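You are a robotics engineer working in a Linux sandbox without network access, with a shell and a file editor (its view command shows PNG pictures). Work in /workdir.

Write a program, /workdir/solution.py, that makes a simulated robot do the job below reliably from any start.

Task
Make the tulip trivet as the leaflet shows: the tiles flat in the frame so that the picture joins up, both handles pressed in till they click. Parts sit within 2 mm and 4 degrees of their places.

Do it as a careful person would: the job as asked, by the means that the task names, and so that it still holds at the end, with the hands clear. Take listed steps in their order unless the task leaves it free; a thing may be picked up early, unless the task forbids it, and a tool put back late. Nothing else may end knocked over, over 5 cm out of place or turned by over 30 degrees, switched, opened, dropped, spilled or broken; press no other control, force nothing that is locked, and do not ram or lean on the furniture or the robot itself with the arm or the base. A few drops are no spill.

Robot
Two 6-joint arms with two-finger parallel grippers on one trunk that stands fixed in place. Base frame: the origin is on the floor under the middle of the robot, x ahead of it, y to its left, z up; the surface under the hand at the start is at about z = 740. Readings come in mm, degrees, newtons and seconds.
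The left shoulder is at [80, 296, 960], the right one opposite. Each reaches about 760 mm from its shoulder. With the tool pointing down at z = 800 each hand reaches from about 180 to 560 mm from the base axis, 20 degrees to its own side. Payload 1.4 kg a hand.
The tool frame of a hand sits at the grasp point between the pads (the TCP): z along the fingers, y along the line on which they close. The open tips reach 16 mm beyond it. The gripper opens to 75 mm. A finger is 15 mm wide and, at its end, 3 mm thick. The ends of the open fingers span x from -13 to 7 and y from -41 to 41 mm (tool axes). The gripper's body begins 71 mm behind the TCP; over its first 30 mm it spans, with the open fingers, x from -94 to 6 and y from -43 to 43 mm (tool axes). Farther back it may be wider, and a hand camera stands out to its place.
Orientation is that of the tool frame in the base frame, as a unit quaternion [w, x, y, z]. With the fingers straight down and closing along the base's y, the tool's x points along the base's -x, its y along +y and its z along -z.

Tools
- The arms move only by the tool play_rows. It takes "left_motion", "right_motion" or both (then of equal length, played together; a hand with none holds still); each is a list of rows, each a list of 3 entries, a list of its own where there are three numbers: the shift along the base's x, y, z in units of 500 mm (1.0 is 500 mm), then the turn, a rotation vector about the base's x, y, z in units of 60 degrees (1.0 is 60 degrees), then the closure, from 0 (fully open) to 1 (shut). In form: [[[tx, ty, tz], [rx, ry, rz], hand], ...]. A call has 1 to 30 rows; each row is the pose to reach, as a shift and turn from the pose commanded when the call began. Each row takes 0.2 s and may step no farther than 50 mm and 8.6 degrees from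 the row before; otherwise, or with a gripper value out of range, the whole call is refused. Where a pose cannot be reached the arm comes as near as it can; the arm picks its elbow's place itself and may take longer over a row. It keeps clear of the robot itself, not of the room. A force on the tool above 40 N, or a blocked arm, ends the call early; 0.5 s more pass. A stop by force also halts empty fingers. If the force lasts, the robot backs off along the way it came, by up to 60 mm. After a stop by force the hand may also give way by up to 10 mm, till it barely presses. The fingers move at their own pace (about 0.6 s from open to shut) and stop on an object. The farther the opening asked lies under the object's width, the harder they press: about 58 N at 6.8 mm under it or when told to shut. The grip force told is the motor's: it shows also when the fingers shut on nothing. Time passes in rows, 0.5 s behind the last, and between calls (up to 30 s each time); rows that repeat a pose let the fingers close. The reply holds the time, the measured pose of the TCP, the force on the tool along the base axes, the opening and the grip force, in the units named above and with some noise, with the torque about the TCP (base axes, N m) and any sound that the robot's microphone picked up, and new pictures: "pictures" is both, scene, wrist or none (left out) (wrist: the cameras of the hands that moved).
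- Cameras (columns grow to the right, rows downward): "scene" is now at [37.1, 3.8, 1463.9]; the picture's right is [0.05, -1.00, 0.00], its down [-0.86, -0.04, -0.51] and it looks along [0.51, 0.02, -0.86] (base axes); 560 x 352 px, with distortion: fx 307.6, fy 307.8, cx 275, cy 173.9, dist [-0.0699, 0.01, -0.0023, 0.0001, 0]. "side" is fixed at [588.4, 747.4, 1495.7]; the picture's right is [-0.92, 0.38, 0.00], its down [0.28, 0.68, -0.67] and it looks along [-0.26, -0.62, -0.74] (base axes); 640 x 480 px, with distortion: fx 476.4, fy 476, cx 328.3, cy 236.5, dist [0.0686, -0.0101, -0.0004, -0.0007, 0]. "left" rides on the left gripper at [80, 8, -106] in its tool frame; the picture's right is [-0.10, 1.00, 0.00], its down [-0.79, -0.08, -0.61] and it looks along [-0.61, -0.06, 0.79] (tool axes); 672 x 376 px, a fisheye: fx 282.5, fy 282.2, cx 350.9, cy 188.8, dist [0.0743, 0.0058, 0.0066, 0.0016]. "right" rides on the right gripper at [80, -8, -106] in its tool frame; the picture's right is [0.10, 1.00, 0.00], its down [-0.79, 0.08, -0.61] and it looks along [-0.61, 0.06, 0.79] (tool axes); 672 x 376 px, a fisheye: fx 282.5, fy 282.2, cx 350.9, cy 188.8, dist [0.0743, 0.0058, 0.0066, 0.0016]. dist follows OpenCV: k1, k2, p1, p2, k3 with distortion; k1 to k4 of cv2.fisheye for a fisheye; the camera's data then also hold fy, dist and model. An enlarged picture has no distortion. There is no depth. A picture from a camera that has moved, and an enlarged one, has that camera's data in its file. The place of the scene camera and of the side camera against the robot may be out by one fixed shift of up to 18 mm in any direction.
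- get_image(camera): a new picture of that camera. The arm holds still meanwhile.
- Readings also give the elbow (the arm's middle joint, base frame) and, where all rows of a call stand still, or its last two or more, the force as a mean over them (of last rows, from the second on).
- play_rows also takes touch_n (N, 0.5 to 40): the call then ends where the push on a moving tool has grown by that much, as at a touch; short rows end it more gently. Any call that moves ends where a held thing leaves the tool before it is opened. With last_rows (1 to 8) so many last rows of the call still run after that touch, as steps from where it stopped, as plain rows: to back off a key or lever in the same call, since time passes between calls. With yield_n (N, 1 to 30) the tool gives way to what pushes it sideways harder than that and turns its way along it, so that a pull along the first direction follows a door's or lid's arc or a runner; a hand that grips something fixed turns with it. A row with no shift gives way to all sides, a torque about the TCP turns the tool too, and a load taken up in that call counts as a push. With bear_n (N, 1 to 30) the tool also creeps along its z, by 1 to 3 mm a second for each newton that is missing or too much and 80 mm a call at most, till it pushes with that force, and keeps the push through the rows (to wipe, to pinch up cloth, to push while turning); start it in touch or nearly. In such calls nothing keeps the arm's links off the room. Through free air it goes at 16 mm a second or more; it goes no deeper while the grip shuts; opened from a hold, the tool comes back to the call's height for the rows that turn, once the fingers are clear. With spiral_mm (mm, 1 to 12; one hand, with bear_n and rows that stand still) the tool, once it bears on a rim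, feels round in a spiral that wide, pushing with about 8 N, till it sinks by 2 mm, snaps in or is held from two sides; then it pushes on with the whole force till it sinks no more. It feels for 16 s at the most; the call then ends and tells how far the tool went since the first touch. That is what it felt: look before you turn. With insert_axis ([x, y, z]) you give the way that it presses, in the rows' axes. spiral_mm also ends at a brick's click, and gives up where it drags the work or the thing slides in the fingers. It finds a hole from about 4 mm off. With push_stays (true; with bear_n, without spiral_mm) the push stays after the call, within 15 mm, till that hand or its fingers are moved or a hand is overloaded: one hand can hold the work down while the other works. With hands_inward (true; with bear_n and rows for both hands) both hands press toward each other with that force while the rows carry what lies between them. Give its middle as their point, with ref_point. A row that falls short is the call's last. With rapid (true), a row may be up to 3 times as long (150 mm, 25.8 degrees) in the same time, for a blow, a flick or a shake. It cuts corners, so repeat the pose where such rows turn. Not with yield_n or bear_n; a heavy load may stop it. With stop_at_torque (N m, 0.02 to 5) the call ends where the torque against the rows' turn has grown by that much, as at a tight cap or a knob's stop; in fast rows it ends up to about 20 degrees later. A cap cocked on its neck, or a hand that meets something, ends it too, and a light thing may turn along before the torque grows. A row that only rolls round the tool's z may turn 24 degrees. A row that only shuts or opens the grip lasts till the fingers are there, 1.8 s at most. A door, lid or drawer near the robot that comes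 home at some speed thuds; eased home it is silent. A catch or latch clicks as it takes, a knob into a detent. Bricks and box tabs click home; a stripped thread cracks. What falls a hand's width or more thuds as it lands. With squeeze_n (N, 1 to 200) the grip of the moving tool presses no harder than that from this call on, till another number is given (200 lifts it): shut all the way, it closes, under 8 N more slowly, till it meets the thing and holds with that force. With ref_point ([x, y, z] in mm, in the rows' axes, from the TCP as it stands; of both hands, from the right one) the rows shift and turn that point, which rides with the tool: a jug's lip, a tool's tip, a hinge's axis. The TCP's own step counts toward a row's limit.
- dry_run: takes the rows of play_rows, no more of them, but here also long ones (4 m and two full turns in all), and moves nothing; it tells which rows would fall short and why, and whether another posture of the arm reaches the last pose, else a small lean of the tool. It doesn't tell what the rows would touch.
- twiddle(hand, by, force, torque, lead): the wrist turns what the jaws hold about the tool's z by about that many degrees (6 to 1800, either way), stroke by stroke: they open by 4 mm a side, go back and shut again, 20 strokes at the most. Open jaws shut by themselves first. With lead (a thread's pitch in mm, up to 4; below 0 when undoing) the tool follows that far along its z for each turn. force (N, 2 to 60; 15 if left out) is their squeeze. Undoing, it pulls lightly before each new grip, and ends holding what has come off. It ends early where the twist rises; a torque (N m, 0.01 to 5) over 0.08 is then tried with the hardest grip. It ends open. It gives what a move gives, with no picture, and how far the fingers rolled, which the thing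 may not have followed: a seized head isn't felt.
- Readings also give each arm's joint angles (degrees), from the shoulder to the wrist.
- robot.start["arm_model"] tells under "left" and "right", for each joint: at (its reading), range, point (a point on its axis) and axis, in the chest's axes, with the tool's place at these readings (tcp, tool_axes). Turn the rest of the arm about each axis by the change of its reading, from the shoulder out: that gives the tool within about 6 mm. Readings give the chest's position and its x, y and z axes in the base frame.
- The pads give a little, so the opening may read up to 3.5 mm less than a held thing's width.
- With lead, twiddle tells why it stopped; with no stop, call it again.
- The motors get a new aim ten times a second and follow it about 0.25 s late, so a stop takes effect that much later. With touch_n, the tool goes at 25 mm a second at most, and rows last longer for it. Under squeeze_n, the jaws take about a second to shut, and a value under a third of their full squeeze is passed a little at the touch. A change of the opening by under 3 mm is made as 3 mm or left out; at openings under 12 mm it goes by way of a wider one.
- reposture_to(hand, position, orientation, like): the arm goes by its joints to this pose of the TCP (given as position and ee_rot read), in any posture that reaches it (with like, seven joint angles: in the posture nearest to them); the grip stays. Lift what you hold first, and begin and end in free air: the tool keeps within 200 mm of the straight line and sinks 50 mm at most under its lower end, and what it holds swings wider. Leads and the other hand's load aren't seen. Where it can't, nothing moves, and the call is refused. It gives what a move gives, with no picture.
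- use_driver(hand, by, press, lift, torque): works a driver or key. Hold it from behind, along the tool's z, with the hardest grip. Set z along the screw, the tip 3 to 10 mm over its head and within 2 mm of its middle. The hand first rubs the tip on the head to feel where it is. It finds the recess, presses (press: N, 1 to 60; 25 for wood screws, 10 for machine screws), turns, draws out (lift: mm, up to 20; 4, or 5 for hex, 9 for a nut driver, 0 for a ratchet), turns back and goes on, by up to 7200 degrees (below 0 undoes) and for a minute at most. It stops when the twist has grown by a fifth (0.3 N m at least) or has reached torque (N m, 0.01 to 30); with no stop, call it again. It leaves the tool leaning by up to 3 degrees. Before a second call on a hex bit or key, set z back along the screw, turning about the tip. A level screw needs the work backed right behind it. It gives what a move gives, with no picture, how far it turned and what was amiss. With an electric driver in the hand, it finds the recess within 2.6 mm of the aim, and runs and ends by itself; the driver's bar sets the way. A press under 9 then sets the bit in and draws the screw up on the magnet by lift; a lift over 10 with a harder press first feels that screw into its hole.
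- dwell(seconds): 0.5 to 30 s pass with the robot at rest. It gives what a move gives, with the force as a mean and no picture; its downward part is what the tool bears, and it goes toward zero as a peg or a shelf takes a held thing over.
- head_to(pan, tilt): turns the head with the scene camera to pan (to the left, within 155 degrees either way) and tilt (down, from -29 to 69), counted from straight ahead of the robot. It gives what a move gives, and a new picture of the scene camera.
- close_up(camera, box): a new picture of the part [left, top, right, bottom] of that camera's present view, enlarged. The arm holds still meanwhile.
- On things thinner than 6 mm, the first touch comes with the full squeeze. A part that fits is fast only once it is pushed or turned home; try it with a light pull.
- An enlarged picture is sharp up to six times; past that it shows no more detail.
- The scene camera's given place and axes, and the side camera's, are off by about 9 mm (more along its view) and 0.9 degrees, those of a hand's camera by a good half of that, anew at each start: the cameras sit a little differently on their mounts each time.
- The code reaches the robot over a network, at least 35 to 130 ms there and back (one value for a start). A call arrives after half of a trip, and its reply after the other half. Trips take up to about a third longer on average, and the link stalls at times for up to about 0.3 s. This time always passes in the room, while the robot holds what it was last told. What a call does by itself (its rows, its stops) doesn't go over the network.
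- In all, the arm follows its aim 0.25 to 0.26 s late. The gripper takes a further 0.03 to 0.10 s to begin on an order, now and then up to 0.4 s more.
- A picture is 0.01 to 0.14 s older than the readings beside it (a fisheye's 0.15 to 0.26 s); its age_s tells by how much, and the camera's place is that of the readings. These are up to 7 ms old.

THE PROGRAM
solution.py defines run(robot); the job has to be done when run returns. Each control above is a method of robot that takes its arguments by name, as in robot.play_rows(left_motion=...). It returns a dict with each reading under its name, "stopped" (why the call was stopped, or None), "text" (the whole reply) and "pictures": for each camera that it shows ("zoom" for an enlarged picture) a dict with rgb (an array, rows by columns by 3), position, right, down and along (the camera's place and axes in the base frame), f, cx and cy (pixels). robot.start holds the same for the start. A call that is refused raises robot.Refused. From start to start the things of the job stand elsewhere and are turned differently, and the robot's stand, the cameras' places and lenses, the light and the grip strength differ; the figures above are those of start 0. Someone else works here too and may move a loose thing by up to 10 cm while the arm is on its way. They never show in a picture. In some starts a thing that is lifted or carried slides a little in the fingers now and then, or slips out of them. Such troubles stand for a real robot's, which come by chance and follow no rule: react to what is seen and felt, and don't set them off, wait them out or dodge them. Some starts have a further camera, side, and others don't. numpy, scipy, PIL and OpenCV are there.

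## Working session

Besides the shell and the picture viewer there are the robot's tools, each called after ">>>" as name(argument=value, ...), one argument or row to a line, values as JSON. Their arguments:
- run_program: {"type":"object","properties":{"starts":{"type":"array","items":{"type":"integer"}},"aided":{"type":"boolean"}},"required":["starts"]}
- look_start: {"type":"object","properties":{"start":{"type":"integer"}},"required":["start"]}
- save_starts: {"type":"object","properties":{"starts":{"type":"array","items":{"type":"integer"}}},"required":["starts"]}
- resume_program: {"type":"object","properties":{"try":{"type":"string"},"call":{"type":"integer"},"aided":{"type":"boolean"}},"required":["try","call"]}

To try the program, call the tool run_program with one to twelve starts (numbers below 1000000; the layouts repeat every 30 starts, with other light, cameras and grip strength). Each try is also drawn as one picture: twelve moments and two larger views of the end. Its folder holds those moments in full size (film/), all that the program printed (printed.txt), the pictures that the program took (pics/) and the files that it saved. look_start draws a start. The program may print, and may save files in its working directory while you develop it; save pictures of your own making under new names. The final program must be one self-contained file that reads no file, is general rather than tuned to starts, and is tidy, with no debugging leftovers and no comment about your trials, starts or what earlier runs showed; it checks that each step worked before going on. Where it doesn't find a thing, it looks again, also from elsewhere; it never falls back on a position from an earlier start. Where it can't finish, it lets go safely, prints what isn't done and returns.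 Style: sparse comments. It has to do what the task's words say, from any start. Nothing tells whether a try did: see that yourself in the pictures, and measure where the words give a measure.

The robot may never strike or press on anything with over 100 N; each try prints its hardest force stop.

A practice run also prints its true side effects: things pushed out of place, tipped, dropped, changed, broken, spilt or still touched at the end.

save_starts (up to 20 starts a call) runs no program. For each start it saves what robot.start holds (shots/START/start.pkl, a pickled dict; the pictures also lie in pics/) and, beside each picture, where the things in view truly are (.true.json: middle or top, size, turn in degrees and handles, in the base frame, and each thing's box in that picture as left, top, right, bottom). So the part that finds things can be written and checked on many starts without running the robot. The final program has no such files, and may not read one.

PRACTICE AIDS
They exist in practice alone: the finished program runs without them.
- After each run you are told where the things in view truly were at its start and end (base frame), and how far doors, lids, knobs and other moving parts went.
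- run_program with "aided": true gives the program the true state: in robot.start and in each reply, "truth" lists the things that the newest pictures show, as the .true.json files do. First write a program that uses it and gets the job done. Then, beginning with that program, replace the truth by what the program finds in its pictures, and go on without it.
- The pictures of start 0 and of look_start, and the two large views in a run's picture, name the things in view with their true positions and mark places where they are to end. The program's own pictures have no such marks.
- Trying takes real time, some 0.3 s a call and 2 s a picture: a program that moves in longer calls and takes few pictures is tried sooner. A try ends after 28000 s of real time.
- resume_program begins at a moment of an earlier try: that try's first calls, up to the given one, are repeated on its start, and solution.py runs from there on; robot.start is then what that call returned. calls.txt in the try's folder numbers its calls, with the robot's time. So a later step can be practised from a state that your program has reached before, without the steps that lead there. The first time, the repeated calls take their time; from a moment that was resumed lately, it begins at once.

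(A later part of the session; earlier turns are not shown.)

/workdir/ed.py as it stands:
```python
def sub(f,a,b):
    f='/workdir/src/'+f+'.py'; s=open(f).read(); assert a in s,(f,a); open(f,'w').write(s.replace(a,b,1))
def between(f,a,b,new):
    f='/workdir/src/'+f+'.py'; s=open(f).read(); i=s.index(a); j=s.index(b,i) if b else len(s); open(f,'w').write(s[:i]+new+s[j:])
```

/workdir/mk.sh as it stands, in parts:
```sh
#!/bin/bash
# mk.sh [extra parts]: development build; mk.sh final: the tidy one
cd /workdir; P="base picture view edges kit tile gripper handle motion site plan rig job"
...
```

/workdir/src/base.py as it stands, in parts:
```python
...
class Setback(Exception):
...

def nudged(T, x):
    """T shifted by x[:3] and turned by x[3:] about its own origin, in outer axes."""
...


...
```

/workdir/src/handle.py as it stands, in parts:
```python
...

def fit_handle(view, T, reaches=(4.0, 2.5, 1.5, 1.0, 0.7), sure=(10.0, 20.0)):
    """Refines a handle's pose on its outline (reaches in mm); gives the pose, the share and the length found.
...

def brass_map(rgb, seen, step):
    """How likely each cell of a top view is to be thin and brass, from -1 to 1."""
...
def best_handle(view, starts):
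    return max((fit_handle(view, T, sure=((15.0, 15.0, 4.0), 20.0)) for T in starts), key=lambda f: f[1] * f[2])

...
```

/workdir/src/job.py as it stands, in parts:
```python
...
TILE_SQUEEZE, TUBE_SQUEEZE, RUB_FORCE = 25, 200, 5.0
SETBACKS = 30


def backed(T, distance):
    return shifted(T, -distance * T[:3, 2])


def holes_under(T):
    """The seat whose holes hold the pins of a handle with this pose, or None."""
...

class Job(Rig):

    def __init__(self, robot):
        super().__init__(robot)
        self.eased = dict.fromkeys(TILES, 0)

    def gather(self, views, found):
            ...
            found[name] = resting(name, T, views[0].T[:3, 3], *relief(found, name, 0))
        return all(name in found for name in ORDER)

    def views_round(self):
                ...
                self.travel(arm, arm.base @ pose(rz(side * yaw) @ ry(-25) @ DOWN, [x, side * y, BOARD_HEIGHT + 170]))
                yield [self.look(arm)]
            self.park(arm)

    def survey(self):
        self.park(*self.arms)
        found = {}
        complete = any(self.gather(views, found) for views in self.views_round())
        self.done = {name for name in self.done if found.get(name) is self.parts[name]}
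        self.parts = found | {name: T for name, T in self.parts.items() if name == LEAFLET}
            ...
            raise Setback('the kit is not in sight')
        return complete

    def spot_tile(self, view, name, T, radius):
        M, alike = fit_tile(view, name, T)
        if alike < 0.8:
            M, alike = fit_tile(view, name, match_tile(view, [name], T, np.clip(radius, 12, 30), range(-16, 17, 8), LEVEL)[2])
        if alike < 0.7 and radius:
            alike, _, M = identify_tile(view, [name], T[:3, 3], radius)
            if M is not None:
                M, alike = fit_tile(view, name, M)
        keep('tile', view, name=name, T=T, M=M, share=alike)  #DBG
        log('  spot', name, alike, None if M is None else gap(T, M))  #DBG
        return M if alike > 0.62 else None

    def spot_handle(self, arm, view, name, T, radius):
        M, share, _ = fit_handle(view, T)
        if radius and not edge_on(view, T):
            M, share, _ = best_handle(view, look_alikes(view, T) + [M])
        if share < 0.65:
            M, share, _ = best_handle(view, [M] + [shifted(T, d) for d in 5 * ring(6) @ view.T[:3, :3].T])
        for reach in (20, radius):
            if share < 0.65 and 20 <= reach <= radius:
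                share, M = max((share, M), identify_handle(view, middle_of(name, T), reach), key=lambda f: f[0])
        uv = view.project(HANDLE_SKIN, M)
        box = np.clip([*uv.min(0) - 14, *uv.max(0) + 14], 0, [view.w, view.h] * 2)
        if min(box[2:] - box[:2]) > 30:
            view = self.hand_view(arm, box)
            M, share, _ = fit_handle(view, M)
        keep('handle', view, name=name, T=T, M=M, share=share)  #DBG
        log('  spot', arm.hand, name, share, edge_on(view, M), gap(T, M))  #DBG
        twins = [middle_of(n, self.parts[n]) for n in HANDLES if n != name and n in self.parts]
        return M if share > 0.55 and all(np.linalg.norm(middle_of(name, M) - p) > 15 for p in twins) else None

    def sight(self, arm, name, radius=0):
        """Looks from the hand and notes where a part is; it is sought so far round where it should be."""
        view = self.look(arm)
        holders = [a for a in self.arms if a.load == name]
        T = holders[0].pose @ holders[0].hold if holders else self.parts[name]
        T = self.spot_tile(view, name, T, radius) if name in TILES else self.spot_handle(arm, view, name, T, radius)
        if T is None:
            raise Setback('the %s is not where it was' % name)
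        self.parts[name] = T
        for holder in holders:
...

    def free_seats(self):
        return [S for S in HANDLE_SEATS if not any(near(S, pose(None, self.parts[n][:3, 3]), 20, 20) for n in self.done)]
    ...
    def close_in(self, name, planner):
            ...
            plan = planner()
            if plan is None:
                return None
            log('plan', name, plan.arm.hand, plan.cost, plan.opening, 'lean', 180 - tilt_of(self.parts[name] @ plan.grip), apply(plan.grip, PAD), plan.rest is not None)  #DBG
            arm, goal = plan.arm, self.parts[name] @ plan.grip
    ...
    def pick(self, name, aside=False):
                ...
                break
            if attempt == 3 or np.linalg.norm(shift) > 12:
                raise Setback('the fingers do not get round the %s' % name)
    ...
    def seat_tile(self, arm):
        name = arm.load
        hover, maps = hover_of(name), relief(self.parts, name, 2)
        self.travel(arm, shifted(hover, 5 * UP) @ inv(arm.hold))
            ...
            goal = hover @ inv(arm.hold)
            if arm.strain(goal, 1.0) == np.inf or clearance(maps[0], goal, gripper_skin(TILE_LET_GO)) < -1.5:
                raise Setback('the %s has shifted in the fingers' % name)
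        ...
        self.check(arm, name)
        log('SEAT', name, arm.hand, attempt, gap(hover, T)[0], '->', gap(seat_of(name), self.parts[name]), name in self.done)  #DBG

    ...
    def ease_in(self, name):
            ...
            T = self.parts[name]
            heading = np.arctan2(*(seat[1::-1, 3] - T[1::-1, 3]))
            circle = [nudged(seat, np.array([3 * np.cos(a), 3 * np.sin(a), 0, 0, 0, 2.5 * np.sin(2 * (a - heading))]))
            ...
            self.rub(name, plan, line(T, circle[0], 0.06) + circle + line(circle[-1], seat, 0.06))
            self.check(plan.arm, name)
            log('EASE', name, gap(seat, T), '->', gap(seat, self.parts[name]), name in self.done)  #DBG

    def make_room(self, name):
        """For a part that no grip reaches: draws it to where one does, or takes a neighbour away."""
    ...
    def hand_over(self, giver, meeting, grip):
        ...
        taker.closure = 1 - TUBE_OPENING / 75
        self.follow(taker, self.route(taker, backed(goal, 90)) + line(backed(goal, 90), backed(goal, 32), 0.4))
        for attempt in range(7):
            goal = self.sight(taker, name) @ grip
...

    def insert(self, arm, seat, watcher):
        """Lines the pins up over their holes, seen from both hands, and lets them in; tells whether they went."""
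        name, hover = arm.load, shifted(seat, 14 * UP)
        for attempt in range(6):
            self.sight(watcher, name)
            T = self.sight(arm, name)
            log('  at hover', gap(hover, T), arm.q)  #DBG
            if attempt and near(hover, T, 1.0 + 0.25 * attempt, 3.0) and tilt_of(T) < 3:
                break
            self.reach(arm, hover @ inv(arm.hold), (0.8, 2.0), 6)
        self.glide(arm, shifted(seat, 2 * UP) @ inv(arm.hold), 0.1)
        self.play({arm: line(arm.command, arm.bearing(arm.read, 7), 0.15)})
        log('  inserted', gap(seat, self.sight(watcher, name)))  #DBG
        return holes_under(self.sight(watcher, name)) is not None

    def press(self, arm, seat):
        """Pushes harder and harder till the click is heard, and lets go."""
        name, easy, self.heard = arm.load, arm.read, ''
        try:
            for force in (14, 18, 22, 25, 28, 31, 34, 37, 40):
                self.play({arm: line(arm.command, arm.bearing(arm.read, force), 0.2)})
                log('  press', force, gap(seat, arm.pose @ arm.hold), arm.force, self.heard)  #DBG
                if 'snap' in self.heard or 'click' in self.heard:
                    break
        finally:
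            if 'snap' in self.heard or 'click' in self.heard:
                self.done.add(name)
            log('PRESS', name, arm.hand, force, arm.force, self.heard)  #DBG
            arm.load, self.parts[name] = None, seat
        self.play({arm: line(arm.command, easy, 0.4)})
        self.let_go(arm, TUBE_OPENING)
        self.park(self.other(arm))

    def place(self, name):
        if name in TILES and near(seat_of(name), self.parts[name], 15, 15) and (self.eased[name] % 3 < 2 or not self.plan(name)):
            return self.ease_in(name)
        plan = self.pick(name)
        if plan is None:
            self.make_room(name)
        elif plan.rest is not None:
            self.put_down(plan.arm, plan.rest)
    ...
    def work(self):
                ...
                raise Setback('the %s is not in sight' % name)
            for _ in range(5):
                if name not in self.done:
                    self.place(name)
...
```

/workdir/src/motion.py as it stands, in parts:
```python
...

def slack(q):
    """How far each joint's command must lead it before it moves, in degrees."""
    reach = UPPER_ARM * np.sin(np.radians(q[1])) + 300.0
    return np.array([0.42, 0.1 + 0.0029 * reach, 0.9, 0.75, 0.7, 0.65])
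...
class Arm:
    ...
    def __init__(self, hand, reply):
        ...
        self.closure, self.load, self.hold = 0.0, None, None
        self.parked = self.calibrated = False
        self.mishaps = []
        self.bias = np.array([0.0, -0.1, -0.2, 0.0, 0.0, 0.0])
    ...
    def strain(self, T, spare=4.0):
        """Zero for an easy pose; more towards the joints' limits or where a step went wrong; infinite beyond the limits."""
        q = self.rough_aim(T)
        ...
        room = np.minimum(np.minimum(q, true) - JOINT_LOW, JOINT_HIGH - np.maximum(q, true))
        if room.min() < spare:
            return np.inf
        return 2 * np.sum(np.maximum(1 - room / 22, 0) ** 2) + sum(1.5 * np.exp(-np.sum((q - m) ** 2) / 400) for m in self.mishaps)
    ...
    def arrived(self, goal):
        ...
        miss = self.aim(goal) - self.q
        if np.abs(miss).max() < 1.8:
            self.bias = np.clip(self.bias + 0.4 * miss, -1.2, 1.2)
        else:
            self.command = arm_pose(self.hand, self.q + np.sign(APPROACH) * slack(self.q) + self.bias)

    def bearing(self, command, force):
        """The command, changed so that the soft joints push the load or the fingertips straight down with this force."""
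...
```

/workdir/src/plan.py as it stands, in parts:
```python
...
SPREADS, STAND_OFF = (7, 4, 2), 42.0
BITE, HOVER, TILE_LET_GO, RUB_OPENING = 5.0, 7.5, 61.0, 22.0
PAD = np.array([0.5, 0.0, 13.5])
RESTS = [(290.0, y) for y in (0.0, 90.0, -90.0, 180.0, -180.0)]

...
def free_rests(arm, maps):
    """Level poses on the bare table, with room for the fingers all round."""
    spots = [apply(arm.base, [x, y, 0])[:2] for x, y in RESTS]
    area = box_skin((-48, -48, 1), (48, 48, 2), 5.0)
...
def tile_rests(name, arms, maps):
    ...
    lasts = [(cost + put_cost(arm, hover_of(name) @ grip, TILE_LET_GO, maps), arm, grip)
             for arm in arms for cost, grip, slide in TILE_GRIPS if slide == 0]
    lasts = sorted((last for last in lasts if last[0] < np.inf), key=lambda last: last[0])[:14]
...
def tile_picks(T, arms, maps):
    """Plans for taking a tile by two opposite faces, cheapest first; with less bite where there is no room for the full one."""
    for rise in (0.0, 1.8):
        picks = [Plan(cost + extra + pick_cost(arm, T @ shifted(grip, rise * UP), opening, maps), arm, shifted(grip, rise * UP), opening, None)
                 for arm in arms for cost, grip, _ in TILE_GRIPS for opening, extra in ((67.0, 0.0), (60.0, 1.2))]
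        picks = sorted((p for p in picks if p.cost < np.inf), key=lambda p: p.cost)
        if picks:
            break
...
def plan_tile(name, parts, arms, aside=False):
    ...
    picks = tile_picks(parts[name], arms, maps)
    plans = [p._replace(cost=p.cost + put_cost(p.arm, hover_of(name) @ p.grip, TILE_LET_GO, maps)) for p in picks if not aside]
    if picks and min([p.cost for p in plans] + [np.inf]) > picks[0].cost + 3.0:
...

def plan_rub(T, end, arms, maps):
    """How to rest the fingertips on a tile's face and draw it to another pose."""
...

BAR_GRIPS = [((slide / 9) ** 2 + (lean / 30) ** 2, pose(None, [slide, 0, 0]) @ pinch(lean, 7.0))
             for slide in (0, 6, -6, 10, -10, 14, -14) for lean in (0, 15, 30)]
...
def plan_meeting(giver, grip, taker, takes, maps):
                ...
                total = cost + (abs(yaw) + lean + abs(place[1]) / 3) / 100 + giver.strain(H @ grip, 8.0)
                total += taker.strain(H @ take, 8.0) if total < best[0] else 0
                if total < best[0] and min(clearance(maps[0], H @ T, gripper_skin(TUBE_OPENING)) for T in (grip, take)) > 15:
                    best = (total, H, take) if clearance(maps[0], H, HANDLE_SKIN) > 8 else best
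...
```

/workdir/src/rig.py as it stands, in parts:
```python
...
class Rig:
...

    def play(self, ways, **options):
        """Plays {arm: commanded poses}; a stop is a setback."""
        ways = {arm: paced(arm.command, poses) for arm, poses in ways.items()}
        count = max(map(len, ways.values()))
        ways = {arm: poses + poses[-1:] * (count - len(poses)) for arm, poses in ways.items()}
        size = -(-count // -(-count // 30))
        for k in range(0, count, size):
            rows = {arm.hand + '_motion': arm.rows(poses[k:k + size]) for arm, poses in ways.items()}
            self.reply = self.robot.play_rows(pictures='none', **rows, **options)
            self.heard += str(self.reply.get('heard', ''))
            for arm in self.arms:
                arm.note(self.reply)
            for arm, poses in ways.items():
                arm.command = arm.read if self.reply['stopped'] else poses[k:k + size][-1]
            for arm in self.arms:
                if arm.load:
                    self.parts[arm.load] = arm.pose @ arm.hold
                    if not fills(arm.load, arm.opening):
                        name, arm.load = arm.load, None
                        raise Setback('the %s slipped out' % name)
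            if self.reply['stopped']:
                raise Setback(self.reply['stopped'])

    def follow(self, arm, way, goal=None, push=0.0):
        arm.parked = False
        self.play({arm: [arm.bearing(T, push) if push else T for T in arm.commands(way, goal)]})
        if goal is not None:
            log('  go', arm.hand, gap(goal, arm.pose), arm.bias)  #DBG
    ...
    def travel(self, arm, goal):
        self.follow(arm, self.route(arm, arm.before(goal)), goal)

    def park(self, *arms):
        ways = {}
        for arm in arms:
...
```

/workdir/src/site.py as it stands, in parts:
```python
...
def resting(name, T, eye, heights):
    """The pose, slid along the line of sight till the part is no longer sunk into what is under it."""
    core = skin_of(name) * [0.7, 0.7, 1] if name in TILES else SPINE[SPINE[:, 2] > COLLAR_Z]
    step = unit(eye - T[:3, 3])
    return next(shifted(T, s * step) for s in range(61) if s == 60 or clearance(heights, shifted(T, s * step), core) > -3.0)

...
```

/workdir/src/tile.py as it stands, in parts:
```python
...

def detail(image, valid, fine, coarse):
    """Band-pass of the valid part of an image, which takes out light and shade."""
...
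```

```bash
cd /workdir && python3 - <<'E'
from ed import *
# --- motion
sub('motion', "\n\ndef slack(q):", '''
# The front and top of the slab that the arms stand on, and balls (tool axes, radius) that must stay off it.
SLAB = np.array([162.0, 851.0])
HAND_BALLS = np.array([[82, 10, -119, 30], [82, -10, -119, 30], [-77, 30, -64, 38], [-77, -30, -64, 38], [-10, 28, -46, 43], [-10, -28, -46, 43]])


def off_slab(T):
    d = apply(T, HAND_BALLS[:, :3])[:, ::2] - SLAB
    return (np.linalg.norm(np.maximum(d, 0), axis=1) + np.minimum(d.max(1), 0) - HAND_BALLS[:, 3]).min()


def slack(q):''')
sub('motion', "        if room.min() < spare:\n", """        if T[0, 3] - self.base[0, 3] < 400:
            room = np.append(room, off_slab(arm_pose(self.hand, q)) / 2.2)
        if room.min() < spare:
""")
sub('motion', "more towards the joints' limits or where", "more towards the joints' limits and the slab, or where")
sub('motion', "        self.parked = self.calibrated = False\n", "        self.parked = self.calibrated = self.adrift = False\n")
sub('motion', "        if np.abs(miss).max() < 1.8:\n", "        if np.abs(miss).max() < 1.8 and not self.adrift:\n")
sub('motion', "np.sign(APPROACH) * slack(self.q) + self.bias)\n", "np.sign(APPROACH) * slack(self.q) + self.bias)\n        self.adrift = False\n")
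# --- rig
between('rig', "    def play(self, ways, **options):", "    def follow(", '''    def play(self, ways, **options):
        """Plays {arm: commanded poses}; a stop or a lost load is a setback."""
        while any(ways.values()):
            ways = {arm: paced(arm.command, poses or [arm.command]) for arm, poses in ways.items()}
            count = max(map(len, ways.values()))
            size = -(-count // -(-count // 30))
            now = {arm: (poses + poses[-1:] * count)[:size] for arm, poses in ways.items()}
            ways = {arm: poses[size:] for arm, poses in ways.items()}
            self.reply = self.robot.play_rows(pictures='none', **{arm.hand + '_motion': arm.rows(now[arm]) for arm in now}, **options)
            self.heard += str(self.reply.get('heard', ''))
            for arm in self.arms:
                arm.note(self.reply)
            for arm, poses in now.items():
                arm.command = arm.read if self.reply['stopped'] else poses[-1]
                if arm.hand + ' hand out of reach' in self.reply['text'] and not options.get('squeeze_n'):
                    arm.adrift = True
                    arm.command = arm.read if np.linalg.norm(gap(arm.read, arm.command)[0]) > 25 else arm.command
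            for arm in self.arms:
                if arm.load:
                    self.parts[arm.load] = arm.pose @ arm.hold
                    if not fills(arm.load, arm.opening):
                        name, arm.load = arm.load, None
                        raise Setback('the %s slipped out' % name)
            if self.reply['stopped']:
                raise Setback(self.reply['stopped'])

''')
sub('rig', " and not options.get('squeeze_n')", "")
sub('rig', """        self.follow(arm, self.route(arm, arm.before(goal)), goal)
""", """        self.follow(arm, self.route(arm, arm.before(goal)), goal)
        if np.linalg.norm(gap(goal, arm.pose)[0]) > 5:
            self.reach(arm, goal)
""")
# --- site
sub('site', "SPINE[SPINE[:, 2] > COLLAR_Z]", "SPINE[SPINE[:, 2] > COLLAR_Z]\n    least = -2.0 if name in TILES else TUBE - 2.0")
sub('site', "core) > -3.0)", "core) > least)")
# --- plan
sub('plan', "RESTS = [(290.0, y) for y in (0.0, 90.0, -90.0, 180.0, -180.0)]", "REST_X, REST_YS = -160.0, (0.0, 90.0, -90.0, 180.0, -180.0, 270.0, -270.0)")
sub('plan', "    spots = [apply(arm.base, [x, y, 0])[:2] for x, y in RESTS]", "    spots = [(REST_X, arm.base[1, 3] + y) for y in REST_YS]")
sub('plan', "BITE, HOVER, TILE_LET_GO, RUB_OPENING = 5.0, 7.5, 61.0, 22.0", "BITE, HOVER, TILE_LET_GO, RUB_OPENING = 7.0, 9.3, 61.0, 22.0")
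sub('plan', "for rise in (0.0, 1.8):", "for rise in (0.0, 2.0, 3.8):")
sub('plan', "for p in picks if not aside]", "for p in picks\n             if not aside and shows_face(p.grip @ p.arm.mount, 0.39)]")
sub('plan', "for arm in arms for cost, grip, slide in TILE_GRIPS if slide == 0]", "for arm in arms for cost, grip, slide in TILE_GRIPS if slide == 0 and shows_face(grip @ arm.mount, 0.39)]")
sub('plan', "BAR_GRIPS = [((slide / 9) ** 2 +", "BAR_GRIPS = [((slide / 7) ** 2 +")
sub('plan', """                total += taker.strain(H @ take, 8.0) if total < best[0] else 0
""", """                total += taker.strain(H @ take, 8.0) + taker.strain(backed(H @ take, 70)) / 4 if total < best[0] else 0
""")
sub('plan', "def plan_rub(", '''def plan_peek(point, arms, maps):
    """(arm, pose) for a close look at a point."""
    peeks = [(arm, pose(rz(yaw) @ ry(-lean) @ DOWN, point + rz(yaw) @ [-back, 0, 75]))
             for arm in arms for yaw in range(-90, 91, 30) for lean in (15, 35) for back in (0, 60, 120)]
    costs = [arm.strain(T, 8.0) + np.linalg.norm(T[:3, 3] - point) / 50 for arm, T in peeks]
    return next((peeks[k] for k in np.argsort(costs) if costs[k] < np.inf and clearance(maps[0], peeks[k][1], gripper_skin(75)) > 20), None)


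def plan_rub(''')
sub('job', '''def backed(T, distance):
    return shifted(T, -distance * T[:3, 2])


''', '')
sub('base', "def nudged(", '''def backed(T, distance):
    return shifted(T, -distance * T[:3, 2])


def nudged(''')
sub('tile', "def detail(", '''def shows_face(eye, least):
    """Whether a camera, given in a tile's axes, stands high enough over the face to read it."""
    return unit(eye[:3, 3])[2] > least


def detail(''')
# --- handle
between('handle', "def fit_handle(", "def brass_map", '''def fit_handle(views, T, reaches=(4.0, 2.5, 1.5, 1.0, 0.7), sure=(10.0, 20.0)):
    """Refines a handle's pose on its outlines (reaches in mm); gives the pose, the share and the length found.

    Seen only edge-on, its height and the slope of its bar hardly show; they stay as they are.
    """
    frozen = all(edge_on(view, T) for view in views)
    prior = (T, stiffness_of(*sure) + frozen * stiffness_of((99, 99, 0.03), (99, 0.03, 99), T[:3, :3]))
    for reach in reaches:
        terms, close = [], []
        for view in views:
            eye = apply(inv(T), view.T[:3, 3])
            pts, dirs, outs = handle_outline(eye)
            at = apply(T, pts)
            sunk = (pts[:, 2] < COLLAR_Z - 0.5) & (at[:, 2] < FIXED_HEIGHTS[cells(at)] + 0.5) & (T[2, 2] > 0.9)
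            seen = view.sees(view.project(at)) & ~sunk
            if seen.sum() >= 20:
                scale = view.f[0] / np.linalg.norm(eye - HANDLE_MIDDLE)
                uv, nor, strength = find_edges(view, T, pts[seen], dirs[seen], outs[seen], max(1.5, reach * scale), off_brass, 0.5 * scale)
                terms.append((view, pts[seen], uv, nor / scale, np.clip(strength / 0.04 - 0.3, 0, 1)))
                close.append(np.full(seen.sum(), max(0.55, 0.7 / scale)))
        if not terms:
            return prior[0], 0.0, 0.0
        T, misfit, _ = settle(T, terms, max(0.3, reach / 3), prior, HANDLE_MIDDLE, 3)
    found = np.concatenate([term[4] for term in terms]) * (np.abs(misfit) < np.concatenate(close))
    return T, float(found.mean()), float(2 * found.sum())


''')
sub('handle', "return max((fit_handle(view, T, sure", "return max((fit_handle([view], T, sure")
# --- job
between('job', "    def spot_tile(", "    def free_seats", '''    def spot_tile(self, view, name, T, radius):
        if not shows_face(inv(T) @ view.T, 0.33):
            return T
        M, alike = fit_tile(view, name, T)
        if alike < 0.85:
            starts = [nudged(T, np.append([0, 0, 0], tip * view.T[:3, 0])) for tip in (10, -10, 25, -25)]
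            starts.append(match_tile(view, [name], T, np.clip(radius, 12, 30), range(-16, 17, 8), LEVEL)[2])
            M, alike = max([(M, alike)] + [fit_tile(view, name, S) for S in starts], key=lambda fit: fit[1])
        if alike < 0.7 and radius:
            S = identify_tile(view, [name], T[:3, 3], radius)[2]
            if S is not None:
                M, alike = max((M, alike), fit_tile(view, name, S), key=lambda fit: fit[1])
        keep('tile', view, name=name, T=T, M=M, share=alike)  #DBG
        log('  spot', name, alike, gap(T, M))  #DBG
        return M if alike > 0.62 else None

    def zoom(self, arm, view, T):
        uv = view.project(HANDLE_SKIN, T)
        box = np.clip([*uv.min(0) - 14, *uv.max(0) + 14], 0, [view.w, view.h] * 2)
        return self.hand_view(arm, box) if min(box[2:] - box[:2]) > 30 else view

    def spot_handle(self, views, name, T, radius):
        """views: {arm: view}; the first one finds the handle, and all of them, enlarged, fix its pose."""
        view = next(iter(views.values()))
        M, share, _ = fit_handle([view], T)
        if radius and not edge_on(view, T):
            M, share, _ = best_handle(view, look_alikes(view, T) + [M])
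        if share < 0.65:
            steps = T[:3, :2].T * [[1], [0.6]] if edge_on(view, T) else view.T[:3, :2].T
            M, share, _ = best_handle(view, [M] + [shifted(T, d) for d in 5 * ring(6)[:, :2] @ steps])
        for reach in (20, radius):
            if share < 0.65 and 20 <= reach <= radius:
                share, M = max((share, M), identify_handle(view, middle_of(name, T), reach), key=lambda f: f[0])
        views = [self.zoom(arm, view, M) for arm, view in views.items()]
        M, share, _ = fit_handle(views[:1], M)
        if share < 0.82 and not edge_on(views[0], M):
            M, share, _ = best_handle(views[0], look_alikes(views[0], M))
        if len(views) > 1:
            M = fit_handle(views, M, (2.5, 1.5, 1.0, 0.7))[0]
        for view in views:  #DBG
            keep('handle', view, name=name, T=T, M=M, share=share)  #DBG
        log('  spot', len(views), name, share, edge_on(views[0], M), gap(T, M))  #DBG
        twins = [middle_of(n, self.parts[n]) for n in HANDLES if n != name and n in self.parts]
        return M if share > 0.55 and all(np.linalg.norm(middle_of(name, M) - p) > 15 for p in twins) else None

    def sight(self, arm, name, radius=0, also=None):
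        """Looks from one hand or both and notes where a part is; it is sought so far round where it should be."""
        views = {a: self.look(a) for a in (arm, also) if a}
        holders = [a for a in self.arms if a.load == name]
        T = holders[0].pose @ holders[0].hold if holders else self.parts[name]
        T = self.spot_tile(views[arm], name, T, radius) if name in TILES else self.spot_handle(views, name, T, radius)
        if T is None:
            raise Setback('the %s is not where it was' % name)
        self.parts[name] = T
        self.seen.add(name)
        for holder in holders:
            holder.hold = inv(holder.pose) @ T
        return T

''')
sub('job', "        self.eased = dict.fromkeys(TILES, 0)\n", "        self.eased, self.seen = dict.fromkeys(TILES, 0), set()\n")
sub('job', "        found = {}\n        complete = any(self.gather(views, found) for views in self.views_round())\n",
 "        found, self.seen = {}, set()\n        for views in self.views_round():\n            self.gather(views, found)\n            if all(name in found for name in ORDER):\n                break\n")
sub('job', "        return all(name in found for name in ORDER)\n", "")
sub('job', "        return complete\n", "")
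sub('job', "if attempt == 3 or np.linalg.norm(shift) > 12:", "if attempt == 3 or np.linalg.norm(shift[:2]) > 10 or abs(shift[2]) > 20:")
sub('job', "hover, maps = hover_of(name), relief(self.parts, name, 2)", "hover, maps = hover_of(name), relief(self.parts, name, 0)")
sub('job', "gripper_skin(TILE_LET_GO)) < -1.5:", "gripper_skin(TILE_LET_GO)) < -2.0:")
sub('job', """        self.follow(taker, self.route(taker, backed(goal, 90)) + line(backed(goal, 90), backed(goal, 32), 0.4))
""", """        self.follow(taker, self.route(taker, backed(goal, 70)) + line(backed(goal, 70), taker.before(backed(goal, 32)), 0.4), backed(goal, 32))
""")
sub('job', "        self.look(arm)\n        watcher", "        self.look(arm)\n        watcher")
between('job', "    def insert(self", "    def place(", '''    def insert(self, arm, seat, watcher):
        """Lines the pins up over their holes, seen from both hands, and works them in; tells whether they went."""
        name, hover = arm.load, shifted(seat, 14 * UP)
        for attempt in range(6):
            T = self.sight(watcher, name, also=arm)
            log('  at hover', gap(hover, T), arm.q)  #DBG
            if attempt and all(near(hover @ pin, T @ pin, 1.2 + 0.25 * attempt, 2.5) for pin in map(pose, [None] * 2, PIN_TIPS)):
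                break
            self.reach(arm, hover @ inv(arm.hold), (0.8, 2.0), 6)
        self.glide(arm, shifted(seat, 2 * UP) @ inv(arm.hold), 0.1)
        self.play({arm: line(arm.command, arm.bearing(arm.read, 8), 0.15)})
        for size in (0.0, 1.5, 2.5):
            if size:
                self.follow(arm, [T @ inv(arm.hold) for T in wiggle(shifted(seat, 3 * UP), 0.0, size, 1.6 * size)], push=9.0)
            T = self.sight(watcher, name, also=arm)
            log('  inserted', size, gap(seat, T))  #DBG
            if holes_under(T) is not None:
                return True
        return False

    def press(self, arm, seat):
        """Pushes harder and harder till the click is heard, and lets go."""
        name, easy, self.heard = arm.load, arm.read, ''
        try:
            for force in (14, 18, 22, 26, 30, 34, 46):
                self.play({arm: line(arm.command, arm.bearing(arm.read, force), 0.2 if force < 40 else 1.0)})
                log('  press', force, gap(seat, arm.pose @ arm.hold), arm.force, self.heard)  #DBG
                if 'snap' in self.heard or 'click' in self.heard:
                    break
            if force < 30:  #DBG
                self.play({arm: line(arm.command, arm.bearing(arm.read, force + 6), 0.2)})  #DBG
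        finally:
            if 'snap' in self.heard or 'click' in self.heard:
                self.done.add(name)
            log('PRESS', name, arm.hand, force, arm.force, self.heard, apply(inv(arm.hold), PAD))  #DBG
            arm.load, self.parts[name] = None, seat
        self.play({arm: line(arm.command, easy, 0.4)})
        self.let_go(arm, TUBE_OPENING)
        self.park(self.other(arm))

''')
between('job', "            heading = np.arctan2", "            self.check(plan.arm, name)\n            log('EASE'", '''            way = wiggle(seat, np.arctan2(*(seat[1::-1, 3] - T[1::-1, 3])), 3.0, 2.5)
            self.rub(name, plan, line(T, way[2], 0.06) + way[3:])
''')
sub('job', "class Job(Rig):", '''def wiggle(T, heading, radius, turn):
    """Poses that lead out from T, once round it while twisting to and fro, and back."""
    angles = np.concatenate([[0, 0], np.linspace(0, 2 * np.pi, 17), [0, 0, 0]])
    sizes = np.concatenate([[0, 0.5], np.ones(17), [0.5, 0, 0]])
    return [nudged(T, s * np.array([radius * np.cos(heading + a), radius * np.sin(heading + a), 0, 0, 0, turn * np.sin(2 * a)]))
            for a, s in zip(angles, sizes)]


class Job(Rig):''')
sub('job', """        if plan is None:
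            self.make_room(name)
""", """        if plan is None and name not in self.seen:
            self.peek(name)
        elif plan is None:
            self.make_room(name)
""")
sub('job', "    def make_room(", '''    def peek(self, name):
        peek = plan_peek(middle_of(name, self.parts[name]), self.arms, relief(self.parts, None, 10))
        if peek is None:
            raise Setback('the %s is out of reach' % name)
        self.park(self.other(peek[0]))
        self.travel(*peek)
        self.sight(peek[0], name, 110)

    def make_room(''')
sub('job', "            for _ in range(5):\n                if name not in self.done:", "            for _ in range(6):\n                if name not in self.done:")
sub('job', "SETBACKS = 30", "SETBACKS = 30\nSETBACKS = 12  #DBG")
sub('job', "        log('SEAT', name, arm.hand, attempt, gap(hover, T)[0], '->', gap(seat_of(name), self.parts[name]), name in self.done)  #DBG",
 "        log('seat' if name in self.done else 'SEAT', name, arm.hand, attempt, gap(hover, T)[0], '->', gap(seat_of(name), self.parts[name]), name in self.done)  #DBG")
E
grep -n "fit_handle(" src/*.py | grep -v "^src/e[0-9]"; ./mk.sh; cat t_pl.py; cat t_ph.py
```

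```text
src/handle.py:71:def fit_handle(views, T, reaches=(4.0, 2.5, 1.5, 1.0, 0.7), sure=(10.0, 20.0)):
src/handle.py:119:    return max((fit_handle([view], T, sure=((15.0, 15.0, 4.0), 20.0)) for T in starts), key=lambda f: f[1] * f[2])
src/job.py:97:        M, share, _ = fit_handle([view], T)
src/job.py:107:        M, share, _ = fit_handle(views[:1], M)
src/job.py:111:            M = fit_handle(views, M, (2.5, 1.5, 1.0, 0.7))[0]
exec(open('dev.py').read())
import os
if not os.path.exists('parts.pkl'):
    out={}
    for s in range(10):
        L,V,Kt=world(s); P=find_tiles(V[:3],TILES); P.update(zip(HANDLES,[T for _,T in find_handles(V[:3],list(P.values()),2)])); out[s]=(P,Kt)
    pickle.dump(out,open('parts.pkl','wb'))
out=pickle.load(open('parts.pkl','rb')); st=pickle.load(open('shots/0/start.pkl','rb'))
def mkarms(Kt):
    arms=[Arm(h,st) for h in HANDS]
    for a in arms: a.base=inv(Kt)
    return arms
def descr(p):
    if p is None: return 'NONE'
    R=p.grip[:3,:3]; return '%s%.1f/%d%s%s'%(p.arm.hand[0],p.cost,round(np.degrees(np.arccos(-R[2,2]))),'' if p.opening>62 else 'n','' if p.rest is None else '>(%d)'%tilt_of(p.rest))
if __name__=='__main__':
  for s,(P,Kt) in out.items():
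    arms=mkarms(Kt); P=dict(P); t0=time.time(); txt=[]
    for n in [TILES[k] for k in (1,0,2,4,3,5)]:
        if n not in P: continue
        t=n[:3]
        for _ in range(3):
            p=plan_tile(n,P,arms); t+=' '+descr(p)
            if p is None or p.rest is None: break
            P[n]=pose(rz(yaw_of(p.rest)),[*p.rest[:2,3],TABLE+10])
        P[n]=seat_of(n); txt.append(t)
    print(s,'%.0fs'%(time.time()-t0),' | '.join(txt))
exec(open('t_pl.py').read().split("if __name__")[0])
for s,(P,Kt) in out.items():
    arms=mkarms(Kt); P=dict(P); t0=time.time(); txt=[]
    P.update({n:seat_of(n) for n in TILES}); seats=list(HANDLE_SEATS)
    for n in HANDLES:
        t='%s t%d:'%(P[n][:2,3].round(),tilt_of(P[n]))
        for _ in range(3):
            p=plan_handle(n,P,arms,seats)
            if p is None: t+=' NONE'; break
            t+=' %s%.1f o%d at%s'%(p.arm.hand[0],p.cost,p.opening,apply(p.grip,PAD).round()[[0,2]])
            if p.rest is None: break
            t+=' rest'; P[n]=lying(p.rest)
        if p is not None and p.rest is None:
            maps=relief(P,n,*SPREADS); c,seat=best_seat(p.arm,p.grip,seats,maps); o=arms[1-arms.index(p.arm)]
            if seat is None or c==np.inf:
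                c,H,take=plan_meeting(p.arm,p.grip,o,bar_takes(o,seats,maps),maps); seat=best_seat(o,take,seats,maps)[1]
                t+=' take %.1f x%.0f'%(c,apply(take,[0,0,9])[0])
            P[n]=seat; seats=[S for S in seats if abs(S[1,3]-seat[1,3])>1]
        txt.append(t)
    print(s,'%.0fs'%(time.time()-t0),' | '.join(txt))
```

```bash
cd /workdir && (python3 t_pl.py > v/pl.txt 2>&1 & python3 t_ph.py > v/ph.txt 2>&1; wait); cat v/pl.txt v/ph.txt
```

```text
0 5s red l2.4/20 | yel r7.7/30>(0) l1.3/10 | pur l2.1/20 | ste r17.5/50>(11) l1.0/10 | two r4.0/0>(0) l1.0/10 | one l1.4/10
1 3s red r5.3/10>(0) r2.2/20 | yel r4.5/30 | pur l4.4/10>(0) r1.4/20 | ste r1.4/20 | two r1.9/20 | one l4.0/10>(0) r1.0/10
2 2s red l3.8/20 | yel r3.7/30 | pur l4.4/10>(0) r1.4/20 | ste r1.4/20 | two r3.2/20 | one l3.0/20
3 4s red r1.5/20 | yel r5.0/20>(0) r1.5/20 | pur l9.4/40>(0) r1.0/10 | ste r9.4/30>(0) r1.0/0 | two r1.6/20 | one l4.1/10>(0) r1.0/0
4 3s red l5.2/10>(0) r2.2/20 | yel r3.7/30 | pur l5.6/10>(0) r1.4/20 | ste r1.4/20 | two r6.3/30 | one l4.1/10>(0) r1.0/10
5 3s red l2.0/20 | yel l4.2/30 | pur l5.8/10>(0) r2.0/20 | ste r1.9/20 | two r3.6/30 | one l1.7/20
6 2s red l10.8/20n>(0) r1.4/20 | yel r1.5/20 | ste r1.0/10 | two r2.8/0 | one l11.1/40>(0) r1.0/0
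7 4s red l4.4/10>(0) r1.4/20 | yel r2.9/20 | pur l4.4/10>(0) r1.4/20 | ste r2.7/0 | two r1.4/20 | one l4.0/10>(0) r1.0/10
8 2s red r2.8/20 | yel r5.6/20>(0) l1.8/20 | pur l4.4/10>(0) r1.4/20 | ste r2.4/10 | two r2.5/20 | one l4.1/20
9 3s red l4.4/0>(0) r1.4/20 | yel r2.3/20 | pur l4.4/10>(0) r1.4/20 | ste r1.0/10 | two r1.5/20 | one l4.0/10>(0) r1.0/0
0 2s [-31. 322.] t0: l1.4 o24 at[-1. -1.] | [ -11. -365.] t75: r5.2 o24 at[28. -3.] take 1.1 x-0
1 3s [-35. 360.] t95: l4.8 o24 at[-28.  -3.] take 0.6 x-1 | [  88. -374.] t90: r5.2 o24 at[-32. -18.] take 0.7 x1
2 3s [  13. -309.] t99: r7.6 o24 at[-20.   0.] take 3.3 x10 | [-76. 326.] t96: l5.4 o24 at[-28.  -3.] take 1.3 x5
3 3s [-72. 383.] t47: l7.2 o24 at[-28. -17.] take 2.2 x6 | [ -51. -339.] t92: r8.1 o24 at[4. 0.] rest l4.1 o24 at[27. -2.] take 0.1 x-1
4 2s [ -46. -248.] t96: r4.9 o24 at[ 32. -17.] take 0.5 x1 | [  4. 385.] t95: l4.6 o24 at[29. -4.] take 0.2 x-1
5 3s [  19. -274.] t95: r4.9 o24 at[ 32. -18.] take 0.5 x1 | [ 83. 339.] t89: l5.1 o24 at[29. -4.] take 1.0 x-7
6 3s [-64. 207.] t93: l4.7 o24 at[-32. -18.] take 0.4 x-1 | [  50. -389.] t103: r7.0 o24 at[-32. -17.] take 2.2 x0
7 2s [-123. -290.] t99: r5.9 o24 at[-29.  -4.] take 0.6 x1 | [-97.  70.] t85: l4.6 o24 at[ 32. -18.] take 0.2 x-1
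8 2s [   5. -307.] t93: r5.7 o24 at[ 32. -18.] take 0.5 x1 | [-66. 276.] t94: l4.9 o24 at[-32. -18.] take 0.5 x-1
9 4s [ -54. -331.] t91: r5.5 o24 at[-27.  -2.] take 1.6 x1 | [-32. 249.] t120: l11.4 o24 at[ 29. -16.] rest l5.0 o24 at[17.  0.] take 1.7 x-6
```

```bash
cd /workdir && ls && wc -l src/*.py && cat mk.sh && cat lg.sh
```

```text
__pycache__
dev.py
ed.py
finger.pkl
hT.pkl
kin0.py
lg.sh
mk.sh
mkpic.py
mont.py
parts.pkl
pics
runs
shots
sk.py
solution.py
src
start0
t_col.py
t_dim.py
t_em.py
t_f0.py
t_f1.py
t_f2.py
t_f3.py
t_fr.py
t_fr2.py
t_geo.py
t_h0.py
t_h1.py
t_h2.py
t_k2.py
t_k3.py
t_k4.py
t_kin.py
t_kp.py
t_lead.py
t_lf.py
t_mv.py
t_pc.py
t_ph.py
t_pk.py
t_pl.py
t_rep.py
t_tile.py
t_tmpl.py
t_wr.py
tab.py
tmpl0.pkl
v
wr.pkl
   137 src/base.py
    34 src/dbg.py
    27 src/e1.py
     2 src/e10.py
    14 src/e11.py
    34 src/e2.py
    38 src/e3.py
    17 src/e4.py
    30 src/e5.py
    16 src/e6.py
    31 src/e7.py
    22 src/e8.py
    18 src/e9.py
   100 src/edges.py
    33 src/explore_lib.py
    79 src/gripper.py
   191 src/handle.py
   452 src/job.py
   140 src/kit.py
   211 src/motion.py
    83 src/motion_old.py
    80 src/picture.py
   263 src/plan.py
   255 src/rig.py
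   105 src/site.py
   168 src/tile.py
    75 src/view.py
    37 src/x_lib.py
  2692 total
#!/bin/bash
# mk.sh [extra parts]: development build; mk.sh final: the tidy one
cd /workdir; P="base picture view edges kit tile gripper handle motion site plan rig job"
if [ "$1" = final ]; then for f in $P; do cat src/$f.py; done | grep -v '#DBG' > solution.py
else for f in $P "$@" dbg; do cat src/$f.py; done > solution.py; fi
python3 -m py_compile solution.py
#!/bin/bash
# lg.sh RUN PATTERN [before] [after] [max]
grep -v '  go \|  kit ' runs/$1/log.txt | grep -m ${5:-99} -B${3:-6} -A${4:-0} "$2" | cut -c1-${W:-190}
```

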